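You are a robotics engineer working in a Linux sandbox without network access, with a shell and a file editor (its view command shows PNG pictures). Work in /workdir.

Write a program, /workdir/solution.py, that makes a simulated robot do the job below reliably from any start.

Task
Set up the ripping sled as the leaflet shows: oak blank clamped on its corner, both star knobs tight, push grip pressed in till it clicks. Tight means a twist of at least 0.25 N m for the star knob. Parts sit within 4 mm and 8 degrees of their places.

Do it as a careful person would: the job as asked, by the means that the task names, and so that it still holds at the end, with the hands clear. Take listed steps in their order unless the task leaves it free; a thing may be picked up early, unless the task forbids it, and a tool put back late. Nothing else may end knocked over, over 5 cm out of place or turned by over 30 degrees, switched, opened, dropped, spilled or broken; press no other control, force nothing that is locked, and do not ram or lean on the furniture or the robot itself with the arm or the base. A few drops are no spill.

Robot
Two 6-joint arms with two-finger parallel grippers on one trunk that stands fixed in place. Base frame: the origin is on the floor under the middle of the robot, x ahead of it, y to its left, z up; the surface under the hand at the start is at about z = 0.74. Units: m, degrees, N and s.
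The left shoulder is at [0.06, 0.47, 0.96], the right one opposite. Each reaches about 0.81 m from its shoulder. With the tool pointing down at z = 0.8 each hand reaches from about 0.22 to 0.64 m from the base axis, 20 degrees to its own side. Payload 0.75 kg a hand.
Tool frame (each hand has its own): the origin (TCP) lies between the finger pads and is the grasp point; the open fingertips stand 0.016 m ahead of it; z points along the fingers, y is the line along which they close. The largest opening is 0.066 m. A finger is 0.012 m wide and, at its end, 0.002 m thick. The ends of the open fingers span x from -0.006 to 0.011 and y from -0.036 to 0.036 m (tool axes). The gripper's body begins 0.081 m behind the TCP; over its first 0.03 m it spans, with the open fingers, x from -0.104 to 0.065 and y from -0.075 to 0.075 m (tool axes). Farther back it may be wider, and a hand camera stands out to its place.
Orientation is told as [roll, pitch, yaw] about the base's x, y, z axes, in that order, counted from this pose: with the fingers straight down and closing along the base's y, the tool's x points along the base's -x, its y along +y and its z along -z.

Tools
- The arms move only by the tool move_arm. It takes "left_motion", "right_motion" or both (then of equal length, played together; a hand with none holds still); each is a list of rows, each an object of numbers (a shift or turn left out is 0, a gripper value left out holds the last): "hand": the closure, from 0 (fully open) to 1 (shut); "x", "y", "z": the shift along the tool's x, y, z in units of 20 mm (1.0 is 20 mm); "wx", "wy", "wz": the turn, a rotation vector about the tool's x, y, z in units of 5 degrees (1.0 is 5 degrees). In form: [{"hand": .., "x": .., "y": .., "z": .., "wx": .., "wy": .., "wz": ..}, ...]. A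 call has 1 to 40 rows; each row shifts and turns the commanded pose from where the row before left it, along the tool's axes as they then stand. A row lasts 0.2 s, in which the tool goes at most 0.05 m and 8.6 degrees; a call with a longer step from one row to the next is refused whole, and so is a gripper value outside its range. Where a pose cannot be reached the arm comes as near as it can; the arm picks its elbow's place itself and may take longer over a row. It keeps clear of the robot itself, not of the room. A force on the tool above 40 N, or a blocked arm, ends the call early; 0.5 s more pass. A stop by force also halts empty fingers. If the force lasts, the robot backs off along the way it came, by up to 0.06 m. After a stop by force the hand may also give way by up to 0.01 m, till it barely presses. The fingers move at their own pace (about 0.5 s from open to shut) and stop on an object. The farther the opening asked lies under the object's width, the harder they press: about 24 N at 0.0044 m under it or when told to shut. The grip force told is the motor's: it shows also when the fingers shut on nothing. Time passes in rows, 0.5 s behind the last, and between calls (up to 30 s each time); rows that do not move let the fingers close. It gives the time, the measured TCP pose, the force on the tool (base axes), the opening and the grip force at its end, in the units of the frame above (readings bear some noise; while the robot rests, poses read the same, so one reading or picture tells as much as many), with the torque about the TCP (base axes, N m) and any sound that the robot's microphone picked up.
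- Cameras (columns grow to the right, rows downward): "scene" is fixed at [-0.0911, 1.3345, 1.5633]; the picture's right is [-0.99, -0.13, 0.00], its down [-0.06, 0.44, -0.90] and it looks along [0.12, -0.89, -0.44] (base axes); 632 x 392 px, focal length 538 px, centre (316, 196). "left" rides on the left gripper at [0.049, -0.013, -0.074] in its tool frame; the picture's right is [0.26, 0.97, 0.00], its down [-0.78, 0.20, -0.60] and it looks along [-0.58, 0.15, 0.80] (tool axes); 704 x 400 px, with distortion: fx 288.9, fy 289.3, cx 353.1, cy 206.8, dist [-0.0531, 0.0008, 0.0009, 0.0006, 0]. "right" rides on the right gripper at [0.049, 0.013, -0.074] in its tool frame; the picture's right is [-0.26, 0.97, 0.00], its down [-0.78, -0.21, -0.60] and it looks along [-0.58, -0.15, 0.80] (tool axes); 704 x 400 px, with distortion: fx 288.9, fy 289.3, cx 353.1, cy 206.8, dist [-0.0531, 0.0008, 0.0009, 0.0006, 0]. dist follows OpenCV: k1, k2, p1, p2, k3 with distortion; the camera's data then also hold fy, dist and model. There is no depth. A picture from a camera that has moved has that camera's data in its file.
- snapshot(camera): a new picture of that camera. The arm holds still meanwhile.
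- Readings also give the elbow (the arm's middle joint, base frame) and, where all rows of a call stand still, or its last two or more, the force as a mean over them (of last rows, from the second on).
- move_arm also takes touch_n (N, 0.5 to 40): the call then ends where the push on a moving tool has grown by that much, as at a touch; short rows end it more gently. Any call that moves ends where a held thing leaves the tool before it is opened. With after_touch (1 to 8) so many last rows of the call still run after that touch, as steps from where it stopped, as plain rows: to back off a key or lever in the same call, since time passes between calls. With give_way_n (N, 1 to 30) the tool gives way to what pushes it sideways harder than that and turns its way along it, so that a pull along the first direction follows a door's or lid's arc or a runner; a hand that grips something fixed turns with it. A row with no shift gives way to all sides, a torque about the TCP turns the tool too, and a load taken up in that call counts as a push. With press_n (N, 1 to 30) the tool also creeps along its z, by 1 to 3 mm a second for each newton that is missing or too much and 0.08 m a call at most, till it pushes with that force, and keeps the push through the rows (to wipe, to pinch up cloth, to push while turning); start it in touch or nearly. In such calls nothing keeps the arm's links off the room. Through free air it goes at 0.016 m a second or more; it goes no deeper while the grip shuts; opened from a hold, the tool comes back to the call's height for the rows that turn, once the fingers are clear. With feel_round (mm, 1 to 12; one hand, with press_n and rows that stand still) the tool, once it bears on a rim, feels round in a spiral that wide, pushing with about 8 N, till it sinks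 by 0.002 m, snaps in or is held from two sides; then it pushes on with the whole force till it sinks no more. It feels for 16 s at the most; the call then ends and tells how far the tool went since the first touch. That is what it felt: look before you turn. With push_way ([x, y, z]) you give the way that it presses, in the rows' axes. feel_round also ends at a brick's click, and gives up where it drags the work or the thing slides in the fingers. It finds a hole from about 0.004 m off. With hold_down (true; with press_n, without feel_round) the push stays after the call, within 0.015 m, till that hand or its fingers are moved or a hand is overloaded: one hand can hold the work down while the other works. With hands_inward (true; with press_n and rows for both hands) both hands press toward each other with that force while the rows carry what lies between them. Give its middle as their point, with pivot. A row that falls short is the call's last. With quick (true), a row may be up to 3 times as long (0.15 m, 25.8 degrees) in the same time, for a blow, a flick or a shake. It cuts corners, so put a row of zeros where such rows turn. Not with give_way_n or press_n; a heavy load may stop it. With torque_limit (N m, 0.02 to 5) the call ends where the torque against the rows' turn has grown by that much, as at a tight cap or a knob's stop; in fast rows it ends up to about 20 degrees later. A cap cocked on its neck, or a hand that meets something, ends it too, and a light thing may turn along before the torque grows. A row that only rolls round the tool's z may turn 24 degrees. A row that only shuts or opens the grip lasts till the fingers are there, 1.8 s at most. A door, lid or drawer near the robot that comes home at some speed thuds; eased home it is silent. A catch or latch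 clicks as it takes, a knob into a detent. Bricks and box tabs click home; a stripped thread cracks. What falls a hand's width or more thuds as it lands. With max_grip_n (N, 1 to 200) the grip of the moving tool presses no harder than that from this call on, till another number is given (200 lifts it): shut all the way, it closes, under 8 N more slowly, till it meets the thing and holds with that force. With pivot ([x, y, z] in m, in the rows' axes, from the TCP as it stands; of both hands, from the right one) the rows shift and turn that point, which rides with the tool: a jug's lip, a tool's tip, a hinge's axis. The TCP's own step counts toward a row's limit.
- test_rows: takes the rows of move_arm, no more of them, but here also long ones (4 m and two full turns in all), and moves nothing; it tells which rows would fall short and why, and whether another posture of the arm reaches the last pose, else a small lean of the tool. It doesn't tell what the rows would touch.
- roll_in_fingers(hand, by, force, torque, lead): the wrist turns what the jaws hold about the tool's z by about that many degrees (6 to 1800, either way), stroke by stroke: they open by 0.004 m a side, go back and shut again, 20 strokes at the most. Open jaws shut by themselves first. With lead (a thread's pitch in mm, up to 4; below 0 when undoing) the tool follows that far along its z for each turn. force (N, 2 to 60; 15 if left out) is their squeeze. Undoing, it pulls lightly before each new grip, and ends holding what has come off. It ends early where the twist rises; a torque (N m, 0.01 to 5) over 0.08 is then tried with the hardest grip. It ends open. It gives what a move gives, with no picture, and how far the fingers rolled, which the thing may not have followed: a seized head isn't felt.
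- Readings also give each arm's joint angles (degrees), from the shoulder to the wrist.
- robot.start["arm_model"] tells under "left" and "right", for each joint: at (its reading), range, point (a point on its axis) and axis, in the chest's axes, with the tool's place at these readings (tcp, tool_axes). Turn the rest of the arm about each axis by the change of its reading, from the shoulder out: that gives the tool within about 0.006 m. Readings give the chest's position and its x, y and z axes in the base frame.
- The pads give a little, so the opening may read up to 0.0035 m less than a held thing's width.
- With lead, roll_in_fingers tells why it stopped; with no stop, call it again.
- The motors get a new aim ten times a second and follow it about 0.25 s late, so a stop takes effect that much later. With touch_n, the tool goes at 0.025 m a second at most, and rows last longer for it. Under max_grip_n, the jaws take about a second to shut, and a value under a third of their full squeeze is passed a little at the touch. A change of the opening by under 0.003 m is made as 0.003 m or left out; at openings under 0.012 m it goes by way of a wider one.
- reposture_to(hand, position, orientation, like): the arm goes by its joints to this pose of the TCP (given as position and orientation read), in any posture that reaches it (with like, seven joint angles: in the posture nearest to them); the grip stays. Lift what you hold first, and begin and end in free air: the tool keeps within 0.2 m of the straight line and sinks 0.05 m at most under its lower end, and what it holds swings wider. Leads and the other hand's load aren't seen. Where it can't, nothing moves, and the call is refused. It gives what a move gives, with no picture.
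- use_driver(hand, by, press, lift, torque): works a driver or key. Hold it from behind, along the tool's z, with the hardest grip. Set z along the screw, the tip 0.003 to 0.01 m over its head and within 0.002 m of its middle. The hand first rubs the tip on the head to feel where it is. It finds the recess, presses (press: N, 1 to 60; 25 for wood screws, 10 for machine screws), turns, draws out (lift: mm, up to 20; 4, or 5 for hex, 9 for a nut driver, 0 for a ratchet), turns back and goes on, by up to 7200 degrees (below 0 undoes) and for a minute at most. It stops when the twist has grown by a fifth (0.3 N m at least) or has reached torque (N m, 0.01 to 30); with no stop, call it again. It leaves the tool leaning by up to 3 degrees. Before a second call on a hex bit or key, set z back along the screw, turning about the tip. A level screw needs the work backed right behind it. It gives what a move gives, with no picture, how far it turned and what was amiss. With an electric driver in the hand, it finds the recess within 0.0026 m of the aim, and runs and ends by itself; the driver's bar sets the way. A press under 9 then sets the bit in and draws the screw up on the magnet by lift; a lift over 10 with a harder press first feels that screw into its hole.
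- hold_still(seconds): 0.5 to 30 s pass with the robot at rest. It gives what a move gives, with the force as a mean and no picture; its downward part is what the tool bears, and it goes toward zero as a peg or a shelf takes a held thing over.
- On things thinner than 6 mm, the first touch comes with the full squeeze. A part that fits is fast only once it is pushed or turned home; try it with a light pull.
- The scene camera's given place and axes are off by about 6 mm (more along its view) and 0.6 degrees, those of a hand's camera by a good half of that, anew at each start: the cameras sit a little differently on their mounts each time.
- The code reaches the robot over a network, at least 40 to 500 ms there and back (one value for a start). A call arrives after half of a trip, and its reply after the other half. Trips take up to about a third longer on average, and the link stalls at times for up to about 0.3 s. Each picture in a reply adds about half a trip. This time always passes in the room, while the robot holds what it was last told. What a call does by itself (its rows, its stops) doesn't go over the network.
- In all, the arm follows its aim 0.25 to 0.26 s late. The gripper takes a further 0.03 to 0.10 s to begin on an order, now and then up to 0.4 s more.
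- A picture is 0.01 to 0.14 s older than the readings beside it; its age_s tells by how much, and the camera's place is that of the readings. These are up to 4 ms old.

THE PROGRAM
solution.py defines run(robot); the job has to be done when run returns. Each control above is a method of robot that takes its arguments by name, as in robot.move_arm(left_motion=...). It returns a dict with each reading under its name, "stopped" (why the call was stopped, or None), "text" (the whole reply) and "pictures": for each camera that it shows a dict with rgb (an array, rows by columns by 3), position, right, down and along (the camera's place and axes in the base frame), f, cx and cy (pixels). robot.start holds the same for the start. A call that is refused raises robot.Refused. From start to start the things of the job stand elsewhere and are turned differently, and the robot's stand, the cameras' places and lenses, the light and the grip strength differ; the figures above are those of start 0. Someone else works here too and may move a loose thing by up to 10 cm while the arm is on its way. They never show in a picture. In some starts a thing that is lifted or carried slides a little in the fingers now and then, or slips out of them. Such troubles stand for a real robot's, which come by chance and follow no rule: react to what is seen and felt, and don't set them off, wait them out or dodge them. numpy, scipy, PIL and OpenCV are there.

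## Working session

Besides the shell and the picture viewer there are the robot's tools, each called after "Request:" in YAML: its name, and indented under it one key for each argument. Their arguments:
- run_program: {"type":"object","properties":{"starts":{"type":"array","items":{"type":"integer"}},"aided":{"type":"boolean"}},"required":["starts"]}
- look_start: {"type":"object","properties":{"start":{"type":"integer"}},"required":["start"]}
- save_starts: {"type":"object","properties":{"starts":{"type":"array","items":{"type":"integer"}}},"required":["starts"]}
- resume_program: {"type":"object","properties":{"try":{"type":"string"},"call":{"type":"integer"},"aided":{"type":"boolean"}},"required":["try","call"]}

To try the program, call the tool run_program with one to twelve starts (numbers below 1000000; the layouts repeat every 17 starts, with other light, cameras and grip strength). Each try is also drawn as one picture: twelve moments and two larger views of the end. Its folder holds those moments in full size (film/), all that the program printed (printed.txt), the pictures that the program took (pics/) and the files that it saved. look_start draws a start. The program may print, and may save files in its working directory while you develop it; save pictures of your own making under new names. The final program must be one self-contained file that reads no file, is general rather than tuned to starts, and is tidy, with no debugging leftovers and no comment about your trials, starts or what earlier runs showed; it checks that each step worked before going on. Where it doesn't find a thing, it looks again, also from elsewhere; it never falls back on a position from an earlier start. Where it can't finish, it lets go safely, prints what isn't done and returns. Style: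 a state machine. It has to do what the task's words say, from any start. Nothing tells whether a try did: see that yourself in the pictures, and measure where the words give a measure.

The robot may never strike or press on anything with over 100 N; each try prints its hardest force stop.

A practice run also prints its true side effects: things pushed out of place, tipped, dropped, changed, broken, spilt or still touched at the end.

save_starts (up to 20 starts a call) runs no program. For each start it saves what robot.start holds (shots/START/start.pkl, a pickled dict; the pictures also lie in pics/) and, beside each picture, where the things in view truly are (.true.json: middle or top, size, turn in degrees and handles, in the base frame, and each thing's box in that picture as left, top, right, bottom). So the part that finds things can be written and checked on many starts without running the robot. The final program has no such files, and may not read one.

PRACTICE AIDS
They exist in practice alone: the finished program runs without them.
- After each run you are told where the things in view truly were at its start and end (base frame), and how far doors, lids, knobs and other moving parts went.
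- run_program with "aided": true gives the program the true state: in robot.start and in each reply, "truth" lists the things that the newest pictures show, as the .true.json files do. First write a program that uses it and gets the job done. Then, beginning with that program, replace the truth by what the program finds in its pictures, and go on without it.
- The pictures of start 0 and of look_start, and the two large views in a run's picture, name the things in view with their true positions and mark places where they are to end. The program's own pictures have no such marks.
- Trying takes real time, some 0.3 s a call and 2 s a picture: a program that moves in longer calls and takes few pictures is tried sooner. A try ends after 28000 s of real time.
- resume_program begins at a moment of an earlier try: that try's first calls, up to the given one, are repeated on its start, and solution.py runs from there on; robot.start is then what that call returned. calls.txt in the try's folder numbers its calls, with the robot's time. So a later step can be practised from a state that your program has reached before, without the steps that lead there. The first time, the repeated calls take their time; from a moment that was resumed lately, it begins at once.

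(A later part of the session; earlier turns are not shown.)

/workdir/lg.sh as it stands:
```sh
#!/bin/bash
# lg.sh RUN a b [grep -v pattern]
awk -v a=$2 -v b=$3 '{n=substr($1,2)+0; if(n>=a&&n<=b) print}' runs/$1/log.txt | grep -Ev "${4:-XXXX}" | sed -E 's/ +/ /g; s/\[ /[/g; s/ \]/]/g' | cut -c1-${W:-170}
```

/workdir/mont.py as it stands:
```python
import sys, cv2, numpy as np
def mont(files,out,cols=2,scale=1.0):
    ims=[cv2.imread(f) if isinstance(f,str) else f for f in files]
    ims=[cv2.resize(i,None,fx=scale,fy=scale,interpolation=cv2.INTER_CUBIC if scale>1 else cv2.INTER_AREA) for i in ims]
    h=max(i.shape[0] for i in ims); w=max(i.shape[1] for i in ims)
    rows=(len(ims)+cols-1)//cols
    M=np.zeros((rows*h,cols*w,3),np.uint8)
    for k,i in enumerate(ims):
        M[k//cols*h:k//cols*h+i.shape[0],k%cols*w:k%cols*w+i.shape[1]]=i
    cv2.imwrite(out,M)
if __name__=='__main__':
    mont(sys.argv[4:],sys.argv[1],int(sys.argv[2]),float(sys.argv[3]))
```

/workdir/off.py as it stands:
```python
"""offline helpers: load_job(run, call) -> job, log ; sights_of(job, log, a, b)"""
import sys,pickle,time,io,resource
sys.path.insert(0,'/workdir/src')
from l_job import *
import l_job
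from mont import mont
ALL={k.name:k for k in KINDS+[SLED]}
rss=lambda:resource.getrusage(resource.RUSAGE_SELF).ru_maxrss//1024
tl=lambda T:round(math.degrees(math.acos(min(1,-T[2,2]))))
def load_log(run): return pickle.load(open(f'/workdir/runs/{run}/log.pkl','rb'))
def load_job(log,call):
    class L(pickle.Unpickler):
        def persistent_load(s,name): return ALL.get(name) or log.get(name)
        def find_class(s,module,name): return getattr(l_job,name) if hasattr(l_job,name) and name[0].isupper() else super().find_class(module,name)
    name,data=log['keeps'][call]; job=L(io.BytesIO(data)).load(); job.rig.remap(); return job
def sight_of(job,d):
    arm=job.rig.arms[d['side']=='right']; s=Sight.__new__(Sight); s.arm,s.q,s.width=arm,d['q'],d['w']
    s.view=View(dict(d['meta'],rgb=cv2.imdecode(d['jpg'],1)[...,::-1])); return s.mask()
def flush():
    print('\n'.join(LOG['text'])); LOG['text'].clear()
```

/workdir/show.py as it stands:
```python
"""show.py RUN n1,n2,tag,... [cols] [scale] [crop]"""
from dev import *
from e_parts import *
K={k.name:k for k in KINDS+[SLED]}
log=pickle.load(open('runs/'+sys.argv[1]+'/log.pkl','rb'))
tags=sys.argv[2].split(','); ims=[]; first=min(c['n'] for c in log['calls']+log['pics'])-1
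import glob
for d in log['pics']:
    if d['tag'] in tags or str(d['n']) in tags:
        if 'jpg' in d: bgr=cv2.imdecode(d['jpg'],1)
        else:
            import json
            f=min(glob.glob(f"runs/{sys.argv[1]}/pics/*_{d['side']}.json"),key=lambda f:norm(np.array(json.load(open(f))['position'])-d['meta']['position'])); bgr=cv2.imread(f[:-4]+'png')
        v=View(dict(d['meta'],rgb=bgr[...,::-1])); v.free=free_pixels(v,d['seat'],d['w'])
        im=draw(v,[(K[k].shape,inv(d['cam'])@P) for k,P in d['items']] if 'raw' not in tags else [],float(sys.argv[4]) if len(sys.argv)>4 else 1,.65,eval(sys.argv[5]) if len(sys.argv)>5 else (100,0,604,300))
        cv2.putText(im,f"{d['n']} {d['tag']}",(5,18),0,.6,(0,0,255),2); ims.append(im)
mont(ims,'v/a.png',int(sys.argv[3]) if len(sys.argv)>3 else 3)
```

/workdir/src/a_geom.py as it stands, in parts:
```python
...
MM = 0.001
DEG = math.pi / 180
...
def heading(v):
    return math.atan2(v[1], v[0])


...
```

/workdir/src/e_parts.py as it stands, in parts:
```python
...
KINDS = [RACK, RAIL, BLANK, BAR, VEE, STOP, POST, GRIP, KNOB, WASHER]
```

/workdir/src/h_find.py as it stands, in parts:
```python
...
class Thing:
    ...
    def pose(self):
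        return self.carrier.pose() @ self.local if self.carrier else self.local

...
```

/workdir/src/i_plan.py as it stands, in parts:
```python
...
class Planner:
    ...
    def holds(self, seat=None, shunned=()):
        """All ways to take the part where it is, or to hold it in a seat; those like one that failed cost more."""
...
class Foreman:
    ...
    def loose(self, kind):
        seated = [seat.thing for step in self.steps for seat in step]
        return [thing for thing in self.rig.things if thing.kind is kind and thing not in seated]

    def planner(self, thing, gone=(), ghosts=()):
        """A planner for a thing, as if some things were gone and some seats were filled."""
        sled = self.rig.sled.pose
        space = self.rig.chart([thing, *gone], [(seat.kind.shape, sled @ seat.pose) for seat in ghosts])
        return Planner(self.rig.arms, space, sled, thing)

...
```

```bash
cd /workdir; ./lg.sh 021_start105 592 5000 "lower|orbit|SCREW|turned|grip 3|FETCH|CARRY|CHOOSE|TICK|CHECK" | grep -v -E "^\[(6[89]|7|8|9[0-3])[0-9]+\] (knob|settled)" | cut -c1-140 | head -150
```

```text
[592] sled 0.81 376 [0.1 0.2 -0. -0. -0. 0.]
[592] SEATED? washer 0.96 94 [0.3 0.5 -0. 0. 0. 0.] free 0.96 [0.3 0.5 -0. -0.1 0.3 0.]
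[592] DONE washer
[592] PLAN washer [433.5 -361.2 751.6] right tilt 29 > 30 pad [0. -0. 3.] cost 2.76 to [549.7 -2.9 824.1]
[595] askew 0.83 0.84 [0.4 -0.7 -0.6 0.7 -1. 0.]
[595] locate washer 0.83 104 [0.2 -0.6 -0.1 0. -0. -0.]
[598] askew 0.76 0.77 [-0.1 0.3 0.2 2. 0.3 -0.]
[598] locate washer 0.76 208 [-0.1 0.3 0.1 0. 0. -0.]
[600] settled [0.2 0.1 0.7 -0.1 -0.2 0.2] 1
[601] grip 22.40 of 24.00 tool moved [-0.1 -0.3 0.9 -0.1 0.2 0.]
[604] behold washer 0.86 76 [0.4 0.1 -0.6 0.3 0.5 0.2] [0.86, 0.86, 0.82, 0.84]
[604] sled 0.84 168 [-0.1 -0.6 0. 0. -0. 0.]
[604] INSERT t 1147
[606] behold washer 0.88 76 [0. -0. -0.1 0.2 1. 0.1] [0.88, 0.88, 0.87, 0.83]
[606] sled 0.82 127 [-0. -0.5 0.3 0. 0. 0.1]
[614] settled [-0.3 0.2 -0.7 -0.5 0.2 -0.1] 8
[615] entered [-0.4 0.2 -3.7]
[619] behold washer 0.91 67 [0.1 0. 0. 0.3 -1.6 0.1] [0.91, 0.91, 0.85, 0.91]
[619] sled 0.82 140 [0.2 0. 0.2 -0.1 0.1 -0.1]
[619] IN [0.5 0.2 4.3] [-1.2 -0.8 -0.3]
[625] sled 0.71 309 [0.5 0.1 0.2 -0. -0.1 -0.1]
[625] SEATED? washer 0.93 92 [-0.7 -0.4 0.1 -0.1 0. -0.] free 0.95 [-0.7 -0.3 0.7 -0.5 0.4 -0.]
[625] DONE washer
[625] PLAN star knob [570.8 -285.8 749.2] right tilt 12 > 12 pad [-0. 0. 18.] cost 0.36 to [550.8 -143.5 825.6]
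[628] locate star knob 0.76 200 [-0.1 0.4 -0.1 0.1 -0. 0.4]
[631] askew 0.57 0.57 [0.6 -0.3 -0.3 -0.6 0.1 0.5]
[631] locate star knob 0.57 411 [0.6 -0.1 -0.3 -0.1 0. 0.5]
[634] settled [-0.1 0. -0.3 -0.3 -0.2 -0.2] 2
[638] behold star knob 0.68 190 [-0.7 -0. -3.1 -0.3 1.1 0.5] [0.68, 0.69, 0.67, 0.67]
[638] sled 0.78 213 [-2.1 -0.8 -0.9 -0. 0. -0.]
[638] INSERT t 1198
[640] behold star knob 0.70 190 [-0.2 -0. 0.1 -0.1 -0.2 -0.3] [0.7, 0.7, 0.68, 0.65]
[640] sled 0.81 175 [1.7 1.4 0.4 -0. -0.2 0.2]
[647] settled [-0.2 -0.1 -0. -0.1 0.4 0.1] 7
[648] entered [1.5 1.4 0.1]
[651] bears [0.5 0.9 8.2]
[652] threaded [1.2 -0.3 8.]
[655] tug [-0.9 2. 4.3] [0.6 0.5 1.5]
[660] behold star knob 0.66 195 [0.7 0.1 -0.3 -0.4 6. -0.1] [0.66, 0.66, 0.65, 0.65]
[660] sled 0.84 206 [-0.1 1. -0.4 0.1 -0. 0.]
[660] PLAN star knob [548. -145.1 897.4] right tilt 13 > 19 pad [0.1 0.9 17.6] cost 0.50 to [550.5 -142.4 825.6]
[662] behold star knob 0.63 194 [-0.2 -0.1 0.3 0.1 -0.2 -0.1] [0.63, 0.63, 0.63, 0.62]
[662] sled 0.77 190 [0.7 -0.6 -0.2 -0. -0.1 -0.1]
[662] INSERT t 1237
[664] behold star knob 0.62 195 [0.2 -0. -0.3 0.1 0.3 0.1] [0.62, 0.62, 0.61, 0.62]
[664] sled 0.79 145 [-0.1 -0.3 -0. 0. -0.1 -0.1]
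[672] settled [-0.1 -0. -1.1 0.1 -0.1 -0.1] 8
[673] entered [-0.4 -0.7 -0.6]
[674] bears [-0.4 -0.9 7.8]
[675] threaded [-0.8 -0.6 7.8]
[678] tug [-0.1 0.1 -0.] [-0.1 -0. 0.]
[681] STROKE right 120.00 3.77 tilt 18.00
[684] sled 0.83 285 [0.5 -0.3 -0.1 0. 0. -0.]
[708] TIGHTEN t 1317
[728] TWIST -0.05 after 49.73 in all 316.14
[739] TIGHTEN t 1368
[759] TWIST -0.05 after 49.48 in all 460.25
[782] TIGHTEN t 1441
[801] TWIST -0.04 after 49.04 in all 729.51
[848] TIGHTEN t 1558
[867] TWIST 0.00 after 48.61 in all 1232.47
[949] roamed 0.36 -> 0.75 324 [-8. -5.1 0.1 0. -0. -2.2]
[949] sled 0.75 324 [-8. -5.1 0.1 0. -0. -2.2]
[949] knob 0.21 203 [-1.9 1.4 -0.1]
[953] knob 0.25 408 [-0.3 1.5 -1.5]
[953] TROUBLE the star knob isn't where it was
[953] RECOVER t 1755
[955] SEEK t 1757
[1002] TROUBLE a star knob isn't to be found
[1002] RECOVER t 1871
[1004] PLAN star knob [497. -301. 749.4] right tilt 6 > 6 pad [0. 0. 18.] cost 0.07 to [540.6 -148.7 825.6]
[1008] locate star knob 0.80 204 [-0.2 0.4 -0.4 0. -0. 0.]
[1011] locate star knob 0.74 394 [0.3 -0. -0.4 -0. -0. -0.]
[1014] settled [-0.2 0.9 0.2 -0. -0.1 -0.2] 2
[1018] behold star knob 0.74 167 [-0.4 -0.2 -0.2 0.3 1.1 0.2] [0.74, 0.74, 0.73, 0.56]
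[1018] sled 0.75 234 [0. -0.1 -0.5 0. -0. 0.]
[1018] INSERT t 1908
[1020] behold star knob 0.76 167 [0.3 0.1 -0.4 0. 0.6 0.2] [0.76, 0.76, 0.76, 0.76]
[1020] sled 0.81 186 [0.3 -0.3 -0.4 0. -0.1 0.1]
[1029] settled [-0.1 -0.9 -11.6 0.1 0.4 0.2] 8
[1030] entered [2.5 2.5 14.7]
[1033] bears [3.1 0.3 23.4]
[1034] threaded [0.3 3.5 23.5]
[1037] tug [-6.6 11.3 -0.3] [2.5 -1.3 -0.6]
[1042] behold star knob 0.76 167 [0. -0.1 -0.1 -0.2 1.5 0.] [0.76, 0.76, 0.75, 0.75]
[1042] sled 0.76 231 [0.7 0.3 -0.5 0.1 -0.1 0.1]
[1042] INSERT t 1950
[1044] behold star knob 0.77 167 [0.1 0.1 -0.2 -0.2 0.1 0.1] [0.77, 0.77, 0.76, 0.74]
[1044] sled 0.79 194 [-0.1 -0. -0.5 0. -0.1 0.1]
[1053] settled [-0.4 -1.3 -11.5 -0.1 0.4 -0.] 8
[1054] entered [2.8 2.7 14.5]
[1057] bears [2.5 2.5 23.2]
[1058] threaded [2.4 0.4 23.2]
[1061] tug [-6.5 12.1 -0.1] [2.6 -1. -0.2]
[1067] behold star knob 0.71 174 [0.1 0. -0.3 0. 2.1 0.] [0.71, 0.71, 0.7, 0.7]
[1067] sled 0.74 237 [0.9 0.1 -0.6 0.1 -0.1 0.1]
[1067] INSERT t 1992
[1069] behold star knob 0.73 175 [0.2 0. -0.2 -0.2 0.1 0.1] [0.73, 0.73, 0.71, 0.73]
[1069] sled 0.77 194 [0. 0.5 -0.2 -0. -0.1 0.1]
[1078] settled [-0.5 -1. -11.6 -0.3 0.8 -0.] 8
[1079] entered [3.1 2.6 14.6]
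[1082] bears [3.4 2.8 23.1]
[1083] threaded [1.3 4.2 23.]
[1086] tug [-7.1 10.2 -0.8] [5.2 -7. 0.2]
[1091] behold star knob 0.70 182 [0.3 0.1 -0.4 -0.1 2.8 -0.1] [0.7, 0.7, 0.7, 0.69]
[1091] sled 0.74 212 [0.2 -0.3 -0.8 0. -0.1 -0.]
[1091] PLAN star knob [541.4 -150.9 896.3] right tilt 11 > 15 pad [0.2 0.5 16.4] cost 0.28 to [542.3 -148.8 825.6]
[1093] behold star knob 0.71 181 [-0. -0. 0.1 0.1 -0.3 0.2] [0.71, 0.71, 0.7, 0.69]
[1093] sled 0.71 171 [1.1 0.3 -0.1 -0. -0.1 0.1]
[1093] INSERT t 2035
[1095] behold star knob 0.68 182 [0.2 0.1 -0.3 -0.3 0.1 -0.2] [0.68, 0.68, 0.67, 0.68]
[1095] sled 0.73 157 [-0.3 0.5 -0.2 -0. -0. 0.1]
[1104] settled [-0.6 -0.8 -11.8 -0.5 0.2 -0.] 8
[1105] entered [3.1 2.3 14.8]
[1108] bears [3.1 2.5 23.5]
[1109] threaded [1.3 1.5 23.6]
[1112] tug [-7.5 11.1 0.3] [2. -3.3 0.3]
[1117] behold star knob 0.64 185 [0.2 0.1 -0.3 -0.7 2.4 -0.4] [0.64, 0.64, 0.64, 0.63]
[1117] sled 0.70 164 [0.4 0.4 -0.2 0. -0. 0.1]
[1117] INSERT t 2076
[1119] behold star knob 0.67 184 [-0.1 -0.1 0.1 0.4 -0. 0.3] [0.67, 0.67, 0.66, 0.68]
[1119] sled 0.70 164 [0.1 0.2 -0.4 0. -0.1 0.1]
[1128] settled [0.1 -2.2 -11.8 -0.3 0.4 -0.2] 8
[1129] entered [2.6 3.6 15.1]
[1132] bears [3.9 4.5 23.5]
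[1133] threaded [2.8 3.7 23.8]
[1136] tug [-5.4 7.3 -0.2] [5.4 -8.6 0.]
[1141] behold star knob 0.64 186 [0.5 0.1 -0.5 -0.3 2.4 0.1] [0.64, 0.64, 0.62, 0.65]
[1141] sled 0.71 176 [0.7 0.5 -0.2 -0. -0.1 0.1]
[1141] INSERT t 2117
[1143] behold star knob 0.66 187 [0.1 -0. -0.2 0. 0.2 0.2] [0.66, 0.66, 0.64, 0.62]
[1143] sled 0.69 167 [0.3 0.1 -0.2 -0. -0.1 0.1]
[1152] settled [-0.4 -2.1 -12.2 -0.3 0.3 -0.] 8
[1153] entered [2.9 3.8 15.3]
[1156] bears [4.6 4.2 23.9]
[1157] threaded [2.8 5.4 23.9]
[1160] tug [-4.9 7.2 -0.1] [4.1 -6.2 -0.2]
[1165] behold star knob 0.65 188 [0.2 -0. -0.1 0.1 2. -0.5] [0.65, 0.65, 0.63, 0.64]
[1165] sled 0.71 183 [0.6 0.1 -0.3 0. -0.1 0.1]
[1165] INSERT t 2157
[1167] behold star knob 0.65 187 [0. 0. -0. -0. 0.2 0.3] [0.65, 0.65, 0.63, 0.61]
[1167] sled 0.70 178 [0.2 -0.1 -0.3 0. -0.1 0.]
[1176] settled [-0.4 -1.9 -12.5 -0.7 0.8 0.1] 8
[1177] entered [3. 3.3 15.4]
[1180] bears [3. 3.3 24.2]
[1181] threaded [0.2 4.6 24.1]
[1184] tug [-6. 7.6 -0.2] [3.9 -6.2 -0.1]
[1185] TROUBLE the star knob doesn't go in
[1185] RECOVER t 2193
[1190] behold star knob 0.67 189 [-0.3 -0.2 0.9 0.5 1.4 -0.] [0.67, 0.67, 0.66, 0.67]
```

```bash
cd /workdir; ./lg.sh 021_start106 55 5000 | grep -E "PLAN|TROUBLE|found|rescue|NOT IN|DONE" | cut -c1-130 | head -70; ./lg.sh 021_start110 55 5000 | grep -E "PLAN|TROUBLE|rescue|NOT IN" | cut -c1-130 | head -30
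```

```text
[60] found rack 0.82 [523. -261.3 748.] lying 0
[60] found washer rail 0.66 [349.8 -260.7 744.] lying 0
[60] found blank 0.80 [309.9 3.6 753.9] lying 0
[60] found clamp bar 0.81 [413.4 312.1 747.5] lying 0
[60] found clamp bar 0.80 [630.8 361.6 747.5] lying 0
[60] found vee block 0.82 [512.2 250.3 754.8] lying 0
[60] found vee block 0.78 [320.5 197.1 754.7] lying 0
[60] found end stop 0.81 [328.6 334.3 765.1] lying 0
[60] found end stop 0.78 [707.4 243.6 765.9] lying 0
[60] found heel post 0.82 [515.7 -174.9 777.] lying 0
[60] found heel post 0.75 [638.4 -7.6 776.3] lying 0
[60] found push grip 0.76 [388.9 -188.4 754.1] lying 0
[60] found star knob 0.76 [605. -174. 750.5] lying 0
[60] found star knob 0.74 [624.8 74.8 751.4] lying 0
[60] found washer 0.81 [318.7 -262.1 752.3] lying 0
[60] found washer 0.80 [377.1 -259. 753.4] lying 0
[60] rescue star knob 8.67 1.63
[60] PLAN star knob [624.8 74.8 751.4] left tilt 30 ~ 30 pad [-0. 0. 18.] cost 5.36 to [600. 275. 738.9]
[67] TROUBLE the star knob isn't where it was
[77] found star knob 0.71 [676.3 19. 749.9] lying 0
[77] PLAN vee block [512.2 250.3 754.8] left tilt 0 > 0 pad [0. 0. 15.] cost 0.64 to [460.6 94. 752.]
[109] DONE vee block
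[109] PLAN vee block [320.5 197.1 754.7] left tilt 30 > 30 pad [-15. 0. 19.] cost 4.12 to [460.3 -46.2 751.9]
[142] DONE vee block
[142] PLAN end stop [328.6 334.3 765.1] left tilt 0 > 0 pad [0. 0. 26.] cost 0.00 to [460.9 153.7 746.]
[176] DONE end stop
[176] PLAN end stop [707.4 243.6 765.9] left tilt 43 ~ 42 pad [0. 0. 44.] cost 7.13 to [350. -100. 738.9]
[195] PLAN end stop [351.2 -102. 764.8] right tilt 0 > 0 pad [0. 0. 26.] cost 0.00 to [460. -104.9 745.9]
[231] DONE end stop
[231] PLAN push grip [388.9 -188.4 754.1] right tilt 35 > 48 pad [0. 0. 29.] cost 3.81 to [530.2 24. 747.1]
[283] DONE push grip
[283] PLAN heel post [515.7 -174.9 777.] right tilt 18 > 18 pad [0. 0. 28.] cost 0.71 to [533.2 -49.3 746.9]
[309] DONE heel post
[309] PLAN heel post [638.4 -7.6 776.3] left tilt 54 > 54 pad [-0. 0. 52.] cost 12.44 to [534.3 90.4 746.9]
[351] DONE heel post
[351] PLAN blank [309.9 3.6 753.9] left tilt 0 > 45 pad [0. 0. 0.] cost 2.15 to [458.1 21.4 788.9]
[413] DONE blank
[413] PLAN clamp bar [630.8 361.6 747.5] left tilt 12 > 12 pad [-22. 0. 8.5] cost 1.98 to [500.3 91.3 809.9]
[449] DONE clamp bar
[449] PLAN clamp bar [413.4 312.1 747.5] left tilt 0 ~ 0 pad [0. 0. 8.5] cost 5.96 to [300. 54. 738.9]
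[471] PLAN clamp bar [299.2 49.9 746.9] right tilt 12 > 12 pad [0. 0. 8.5] cost 1.74 to [499.1 -49.1 809.9]
[504] DONE clamp bar
[504] PLAN washer [318.7 -262.1 752.3] right tilt 11 > 12 pad [0. 0. 3.] cost 0.51 to [499.7 -49.5 825.9]
[524] NOT IN [1.3 2.6 9.5] [-0.8 -1. 0.1]
[547] DONE washer
[547] PLAN washer [377.1 -259. 753.4] right tilt 41 > 42 pad [-0. -0. 3.] cost 5.70 to [499.9 90.6 825.9]
[574] NOT IN [-0.7 3.8 10.6] [-0.3 0.4 0.4]
[596] DONE washer
[596] PLAN star knob [605. -174. 750.5] right tilt 18 > 18 pad [0. -0. 18.] cost 0.86 to [499.3 -48.7 827.4]
[831] DONE star knob
[831] TROUBLE the star knob isn't where it was
[841] found star knob 0.67 [675.7 19.5 750.6] lying 0
[841] TROUBLE the star knob isn't where it was
[850] found star knob 0.77 [675.4 19.4 750.6] lying 0
[850] TROUBLE the star knob isn't where it was
[859] found star knob 0.78 [676.2 19. 749.5] lying 0
[859] TROUBLE the star knob isn't where it was
[868] found star knob 0.71 [676. 19. 749.8] lying 0
[868] TROUBLE the star knob isn't where it was
[877] found star knob 0.78 [675.7 19.2 750.2] lying 0
[877] TROUBLE the star knob isn't where it was
[886] found star knob 0.77 [676. 19.2 750.] lying 0
[886] TROUBLE the star knob isn't where it was
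[895] found star knob 0.74 [675.7 19.3 750.4] lying 0
[895] TROUBLE the star knob isn't where it was
[904] found star knob 0.77 [675.8 19.1 749.9] lying 0
[904] TROUBLE the star knob isn't where it was
[913] found star knob 0.80 [676.2 19.1 750.1] lying 0
[913] TROUBLE the star knob isn't where it was
[922] found star knob 0.75 [676.2 19.1 749.7] lying 0
[60] PLAN vee block [313.9 272.3 755.4] left tilt 0 > 0 pad [0. 0. 15.] cost 0.41 to [463.5 99.5 753.]
[96] PLAN vee block [435.7 415.3 755.6] left tilt 30 > 30 pad [-15. 0. 19.] cost 3.80 to [463.2 -39.1 753.]
[128] PLAN end stop [368.8 330.7 766.3] left tilt 0 > 0 pad [0. 0. 26.] cost 0.00 to [460.2 159.9 746.9]
[158] PLAN end stop [571.4 369.2 767.1] left tilt 6 ~ 6 pad [0. 0. 25.7] cost 2.64 to [375. -25. 740.]
[181] PLAN end stop [375.1 -25.3 765.9] right tilt 0 > 0 pad [0. 0. 26.] cost 0.00 to [463.2 -97.8 747.1]
[212] PLAN push grip [501.5 -301.5 759.6] right tilt 48 > 48 pad [0. 0. 29.] cost 5.13 to [531.7 31.7 748.3]
[255] PLAN heel post [607.3 -186.8 778.2] right tilt 18 > 18 pad [-0. 0. 28.] cost 0.94 to [540.7 -37. 748.1]
[292] PLAN heel post [663.6 -211.5 778.9] right tilt 25 ~ 24 pad [0. 0. 28.] cost 8.18 to [375. -25. 740.]
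[318] PLAN heel post [375.9 -24.4 777.4] left tilt 12 > 12 pad [0. 0. 28.] cost 0.28 to [537.5 101.4 748.]
[359] PLAN blank [331.3 43.5 754.4] left tilt 0 > 45 pad [0. 0. 0.] cost 2.16 to [462.6 31.2 790.]
[415] PLAN clamp bar [547.1 274.1 749.] left tilt 6 > 6 pad [0. 0. 8.5] cost 0.71 to [502.8 102.1 811.]
[450] TROUBLE the clamp bar isn't where it was
[459] TROUBLE the clamp bar isn't where it was
[468] TROUBLE the clamp bar isn't where it was
[477] TROUBLE the clamp bar isn't where it was
[486] TROUBLE the clamp bar isn't where it was
[495] TROUBLE the clamp bar isn't where it was
[504] TROUBLE the clamp bar isn't where it was
[513] TROUBLE the clamp bar isn't where it was
[522] TROUBLE the clamp bar isn't where it was
[531] TROUBLE the clamp bar isn't where it was
[540] TROUBLE the clamp bar isn't where it was
```

```bash
cd /workdir; ./py show.py 021_start105 215,245,949,953 2 1.3; cat lay.py; ls v/*.pkl
```

```text
import json,glob,numpy as np,cv2,math
def things(n):
    out={}
    for c in('scene','left','right'):
        d=json.load(open(f'/workdir/shots/{n}/pics/000_{c}.true.json'))
        for t in (d if isinstance(d,list) else d['things']): out[t['name'],tuple(t['centre'])]=t
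    return list(out.values())
if __name__=='__main__':
    col={'vee block':(40,80,140),'end stop':(0,0,200),'heel post':(0,140,255),'clamp bar':(0,0,255),'washer':(120,120,120),'short oak blank':(100,170,200),'star knob':(0,0,0),'push grip':(200,0,200),'ripping sled':(150,200,220)}
    ims=[]
    for n in range(17):
        im=np.full((300,520,3),255,np.uint8); P=lambda x,y:(int(260-y*450),int(340-x*450))
        for s in(.47,-.47): cv2.circle(im,P(.06,s),int(.595*450),(200,200,200),1)
        T=things(n)
        for t in T:
            x,y,_=t['centre']; a=math.radians(t['yaw']); sx,sy=t['size'][:2]
            if t['name']=='push grip': sx=.077
            pts=[P(x+u*sx/2*math.cos(a)-v*sy/2*math.sin(a),y+u*sx/2*math.sin(a)+v*sy/2*math.cos(a)) for u,v in((1,1),(1,-1),(-1,-1),(-1,1))]
            cv2.fillPoly(im,[np.array(pts)],col.get(t['name'],(0,200,0)))
        cv2.putText(im,f'{n} n={len(T)}',(5,15),0,.5,(0,0,0)); cv2.rectangle(im,(0,0),(519,299),(0,0,0)); ims.append(im)
    ims.append(ims[0]*0)
    cv2.imwrite('v/a.png',np.vstack([np.hstack(ims[i:i+3]) for i in range(0,18,3)]))
v/ba005.pkl
v/fing.pkl
v/mounts008.pkl
v/obs008.pkl
v/poses005.pkl
v/survey13.pkl
v/views008.pkl
v/world0.pkl
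v/world1.pkl
v/world10.pkl
v/world11.pkl
v/world2.pkl
v/world3.pkl
v/world4.pkl
v/world5.pkl
v/world6.pkl
v/world7.pkl
v/world8.pkl
v/world9.pkl
```

View /workdir/v/a.png

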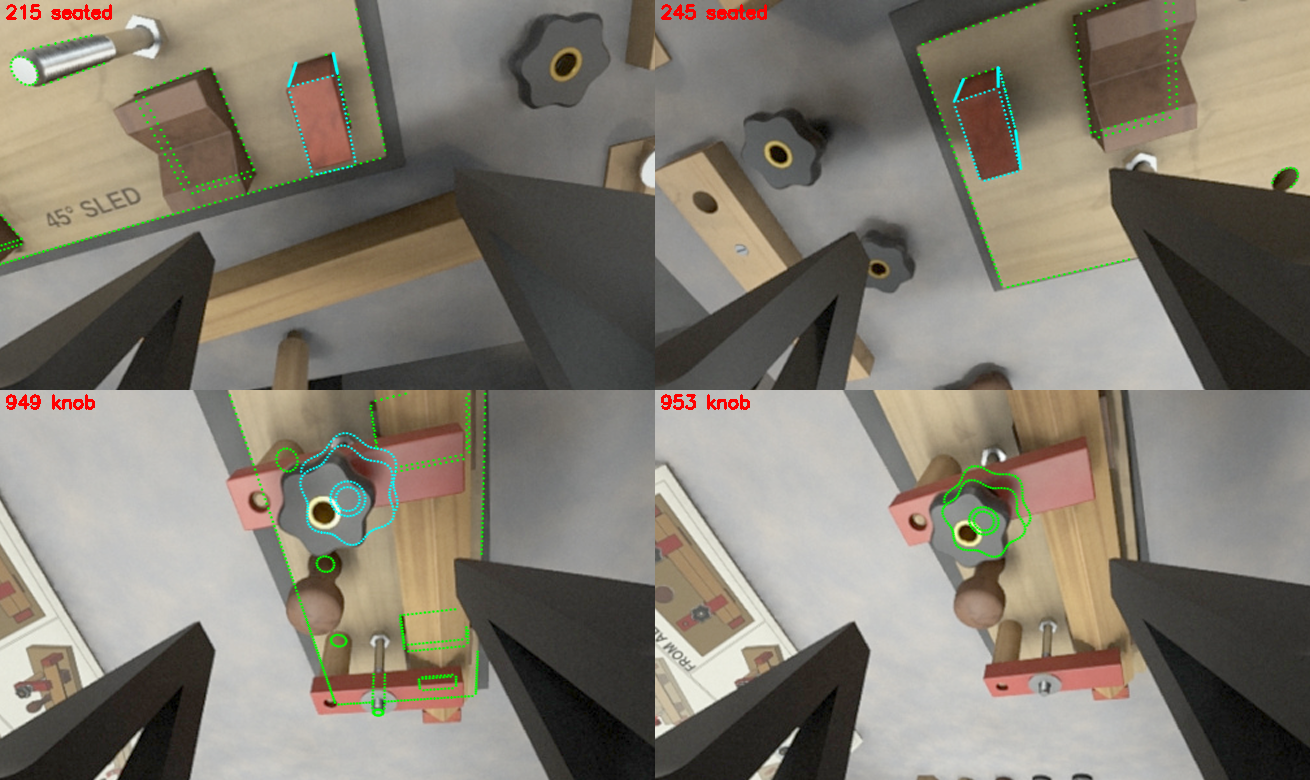

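```bash
cd /workdir; cat > t15.py <<'EOF'
from off import *
np.set_printoptions(precision=1,suppress=True,linewidth=220)
log=load_log(sys.argv[1]); 
for call in map(int,sys.argv[3:]):
  job=load_job(log,call); F=job.foreman; kind=[k for k in KINDS if sys.argv[2] in k.name][0]
  for t in F.loose(kind):
    pl=F.planner(t); H=pl.holds()
    print(call,t.middle/MM,'yaw',round(heading(t.pose[:3,0])/DEG),'prospect',F.prospects.get(t),len(H),[(h.arm.side[0],tl(t.pose@h.grasp),round(h.cost,1)) for h in H[:5]])
EOF
./py t15.py 021_start110 bar 60 96 359 415 450; ./py t15.py 021_start106 knob 77 109; ./py lay.py
```

```text
60 [547.1 274.1 749. ] yaw -93 prospect 0.6371423954182921 129 [('l', 0, np.float64(0.6)), ('l', 0, np.float64(0.6)), ('l', 6, np.float64(0.7)), ('l', 6, np.float64(0.7)), ('l', 6, np.float64(0.7))]
60 [652.2 129.7 748.4] yaw -124 prospect inf 0 []
96 [547.1 274.1 749. ] yaw -93 prospect 0.6371423954182921 137 [('l', 0, np.float64(0.6)), ('l', 0, np.float64(0.6)), ('l', 6, np.float64(0.7)), ('l', 6, np.float64(0.7)), ('l', 6, np.float64(0.7))]
96 [652.2 129.7 748.4] yaw -124 prospect inf 0 []
359 [547.1 274.1 749. ] yaw -93 prospect 0.6371423954182921 156 [('l', 0, np.float64(0.6)), ('l', 0, np.float64(0.6)), ('l', 6, np.float64(0.7)), ('l', 6, np.float64(0.7)), ('l', 6, np.float64(0.7))]
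359 [652.2 129.7 748.4] yaw -124 prospect inf 0 []
415 [547.1 274.1 749. ] yaw -93 prospect 0.6371423954182921 156 [('l', 0, np.float64(0.6)), ('l', 0, np.float64(0.6)), ('l', 6, np.float64(0.7)), ('l', 6, np.float64(0.7)), ('l', 6, np.float64(0.7))]
415 [652.2 129.7 748.4] yaw -124 prospect inf 0 []
450 [652.2 129.7 748.4] yaw -124 prospect inf 0 []
77 [ 605.  -174.   750.5] yaw 14 prospect 0.14469415112897316 15 [('r', 12, np.float64(0.1)), ('r', 12, np.float64(0.2)), ('r', 18, np.float64(0.3)), ('r', 18, np.float64(0.4)), ('r', 24, np.float64(0.6))]
77 [676.3  19.  749.9] yaw 63 prospect inf 0 []
109 [ 605.  -174.   750.5] yaw 14 prospect 0.14469415112897316 15 [('r', 12, np.float64(0.1)), ('r', 12, np.float64(0.2)), ('r', 18, np.float64(0.3)), ('r', 18, np.float64(0.4)), ('r', 24, np.float64(0.6))]
109 [676.3  19.  749.9] yaw 63 prospect inf 0 []
```

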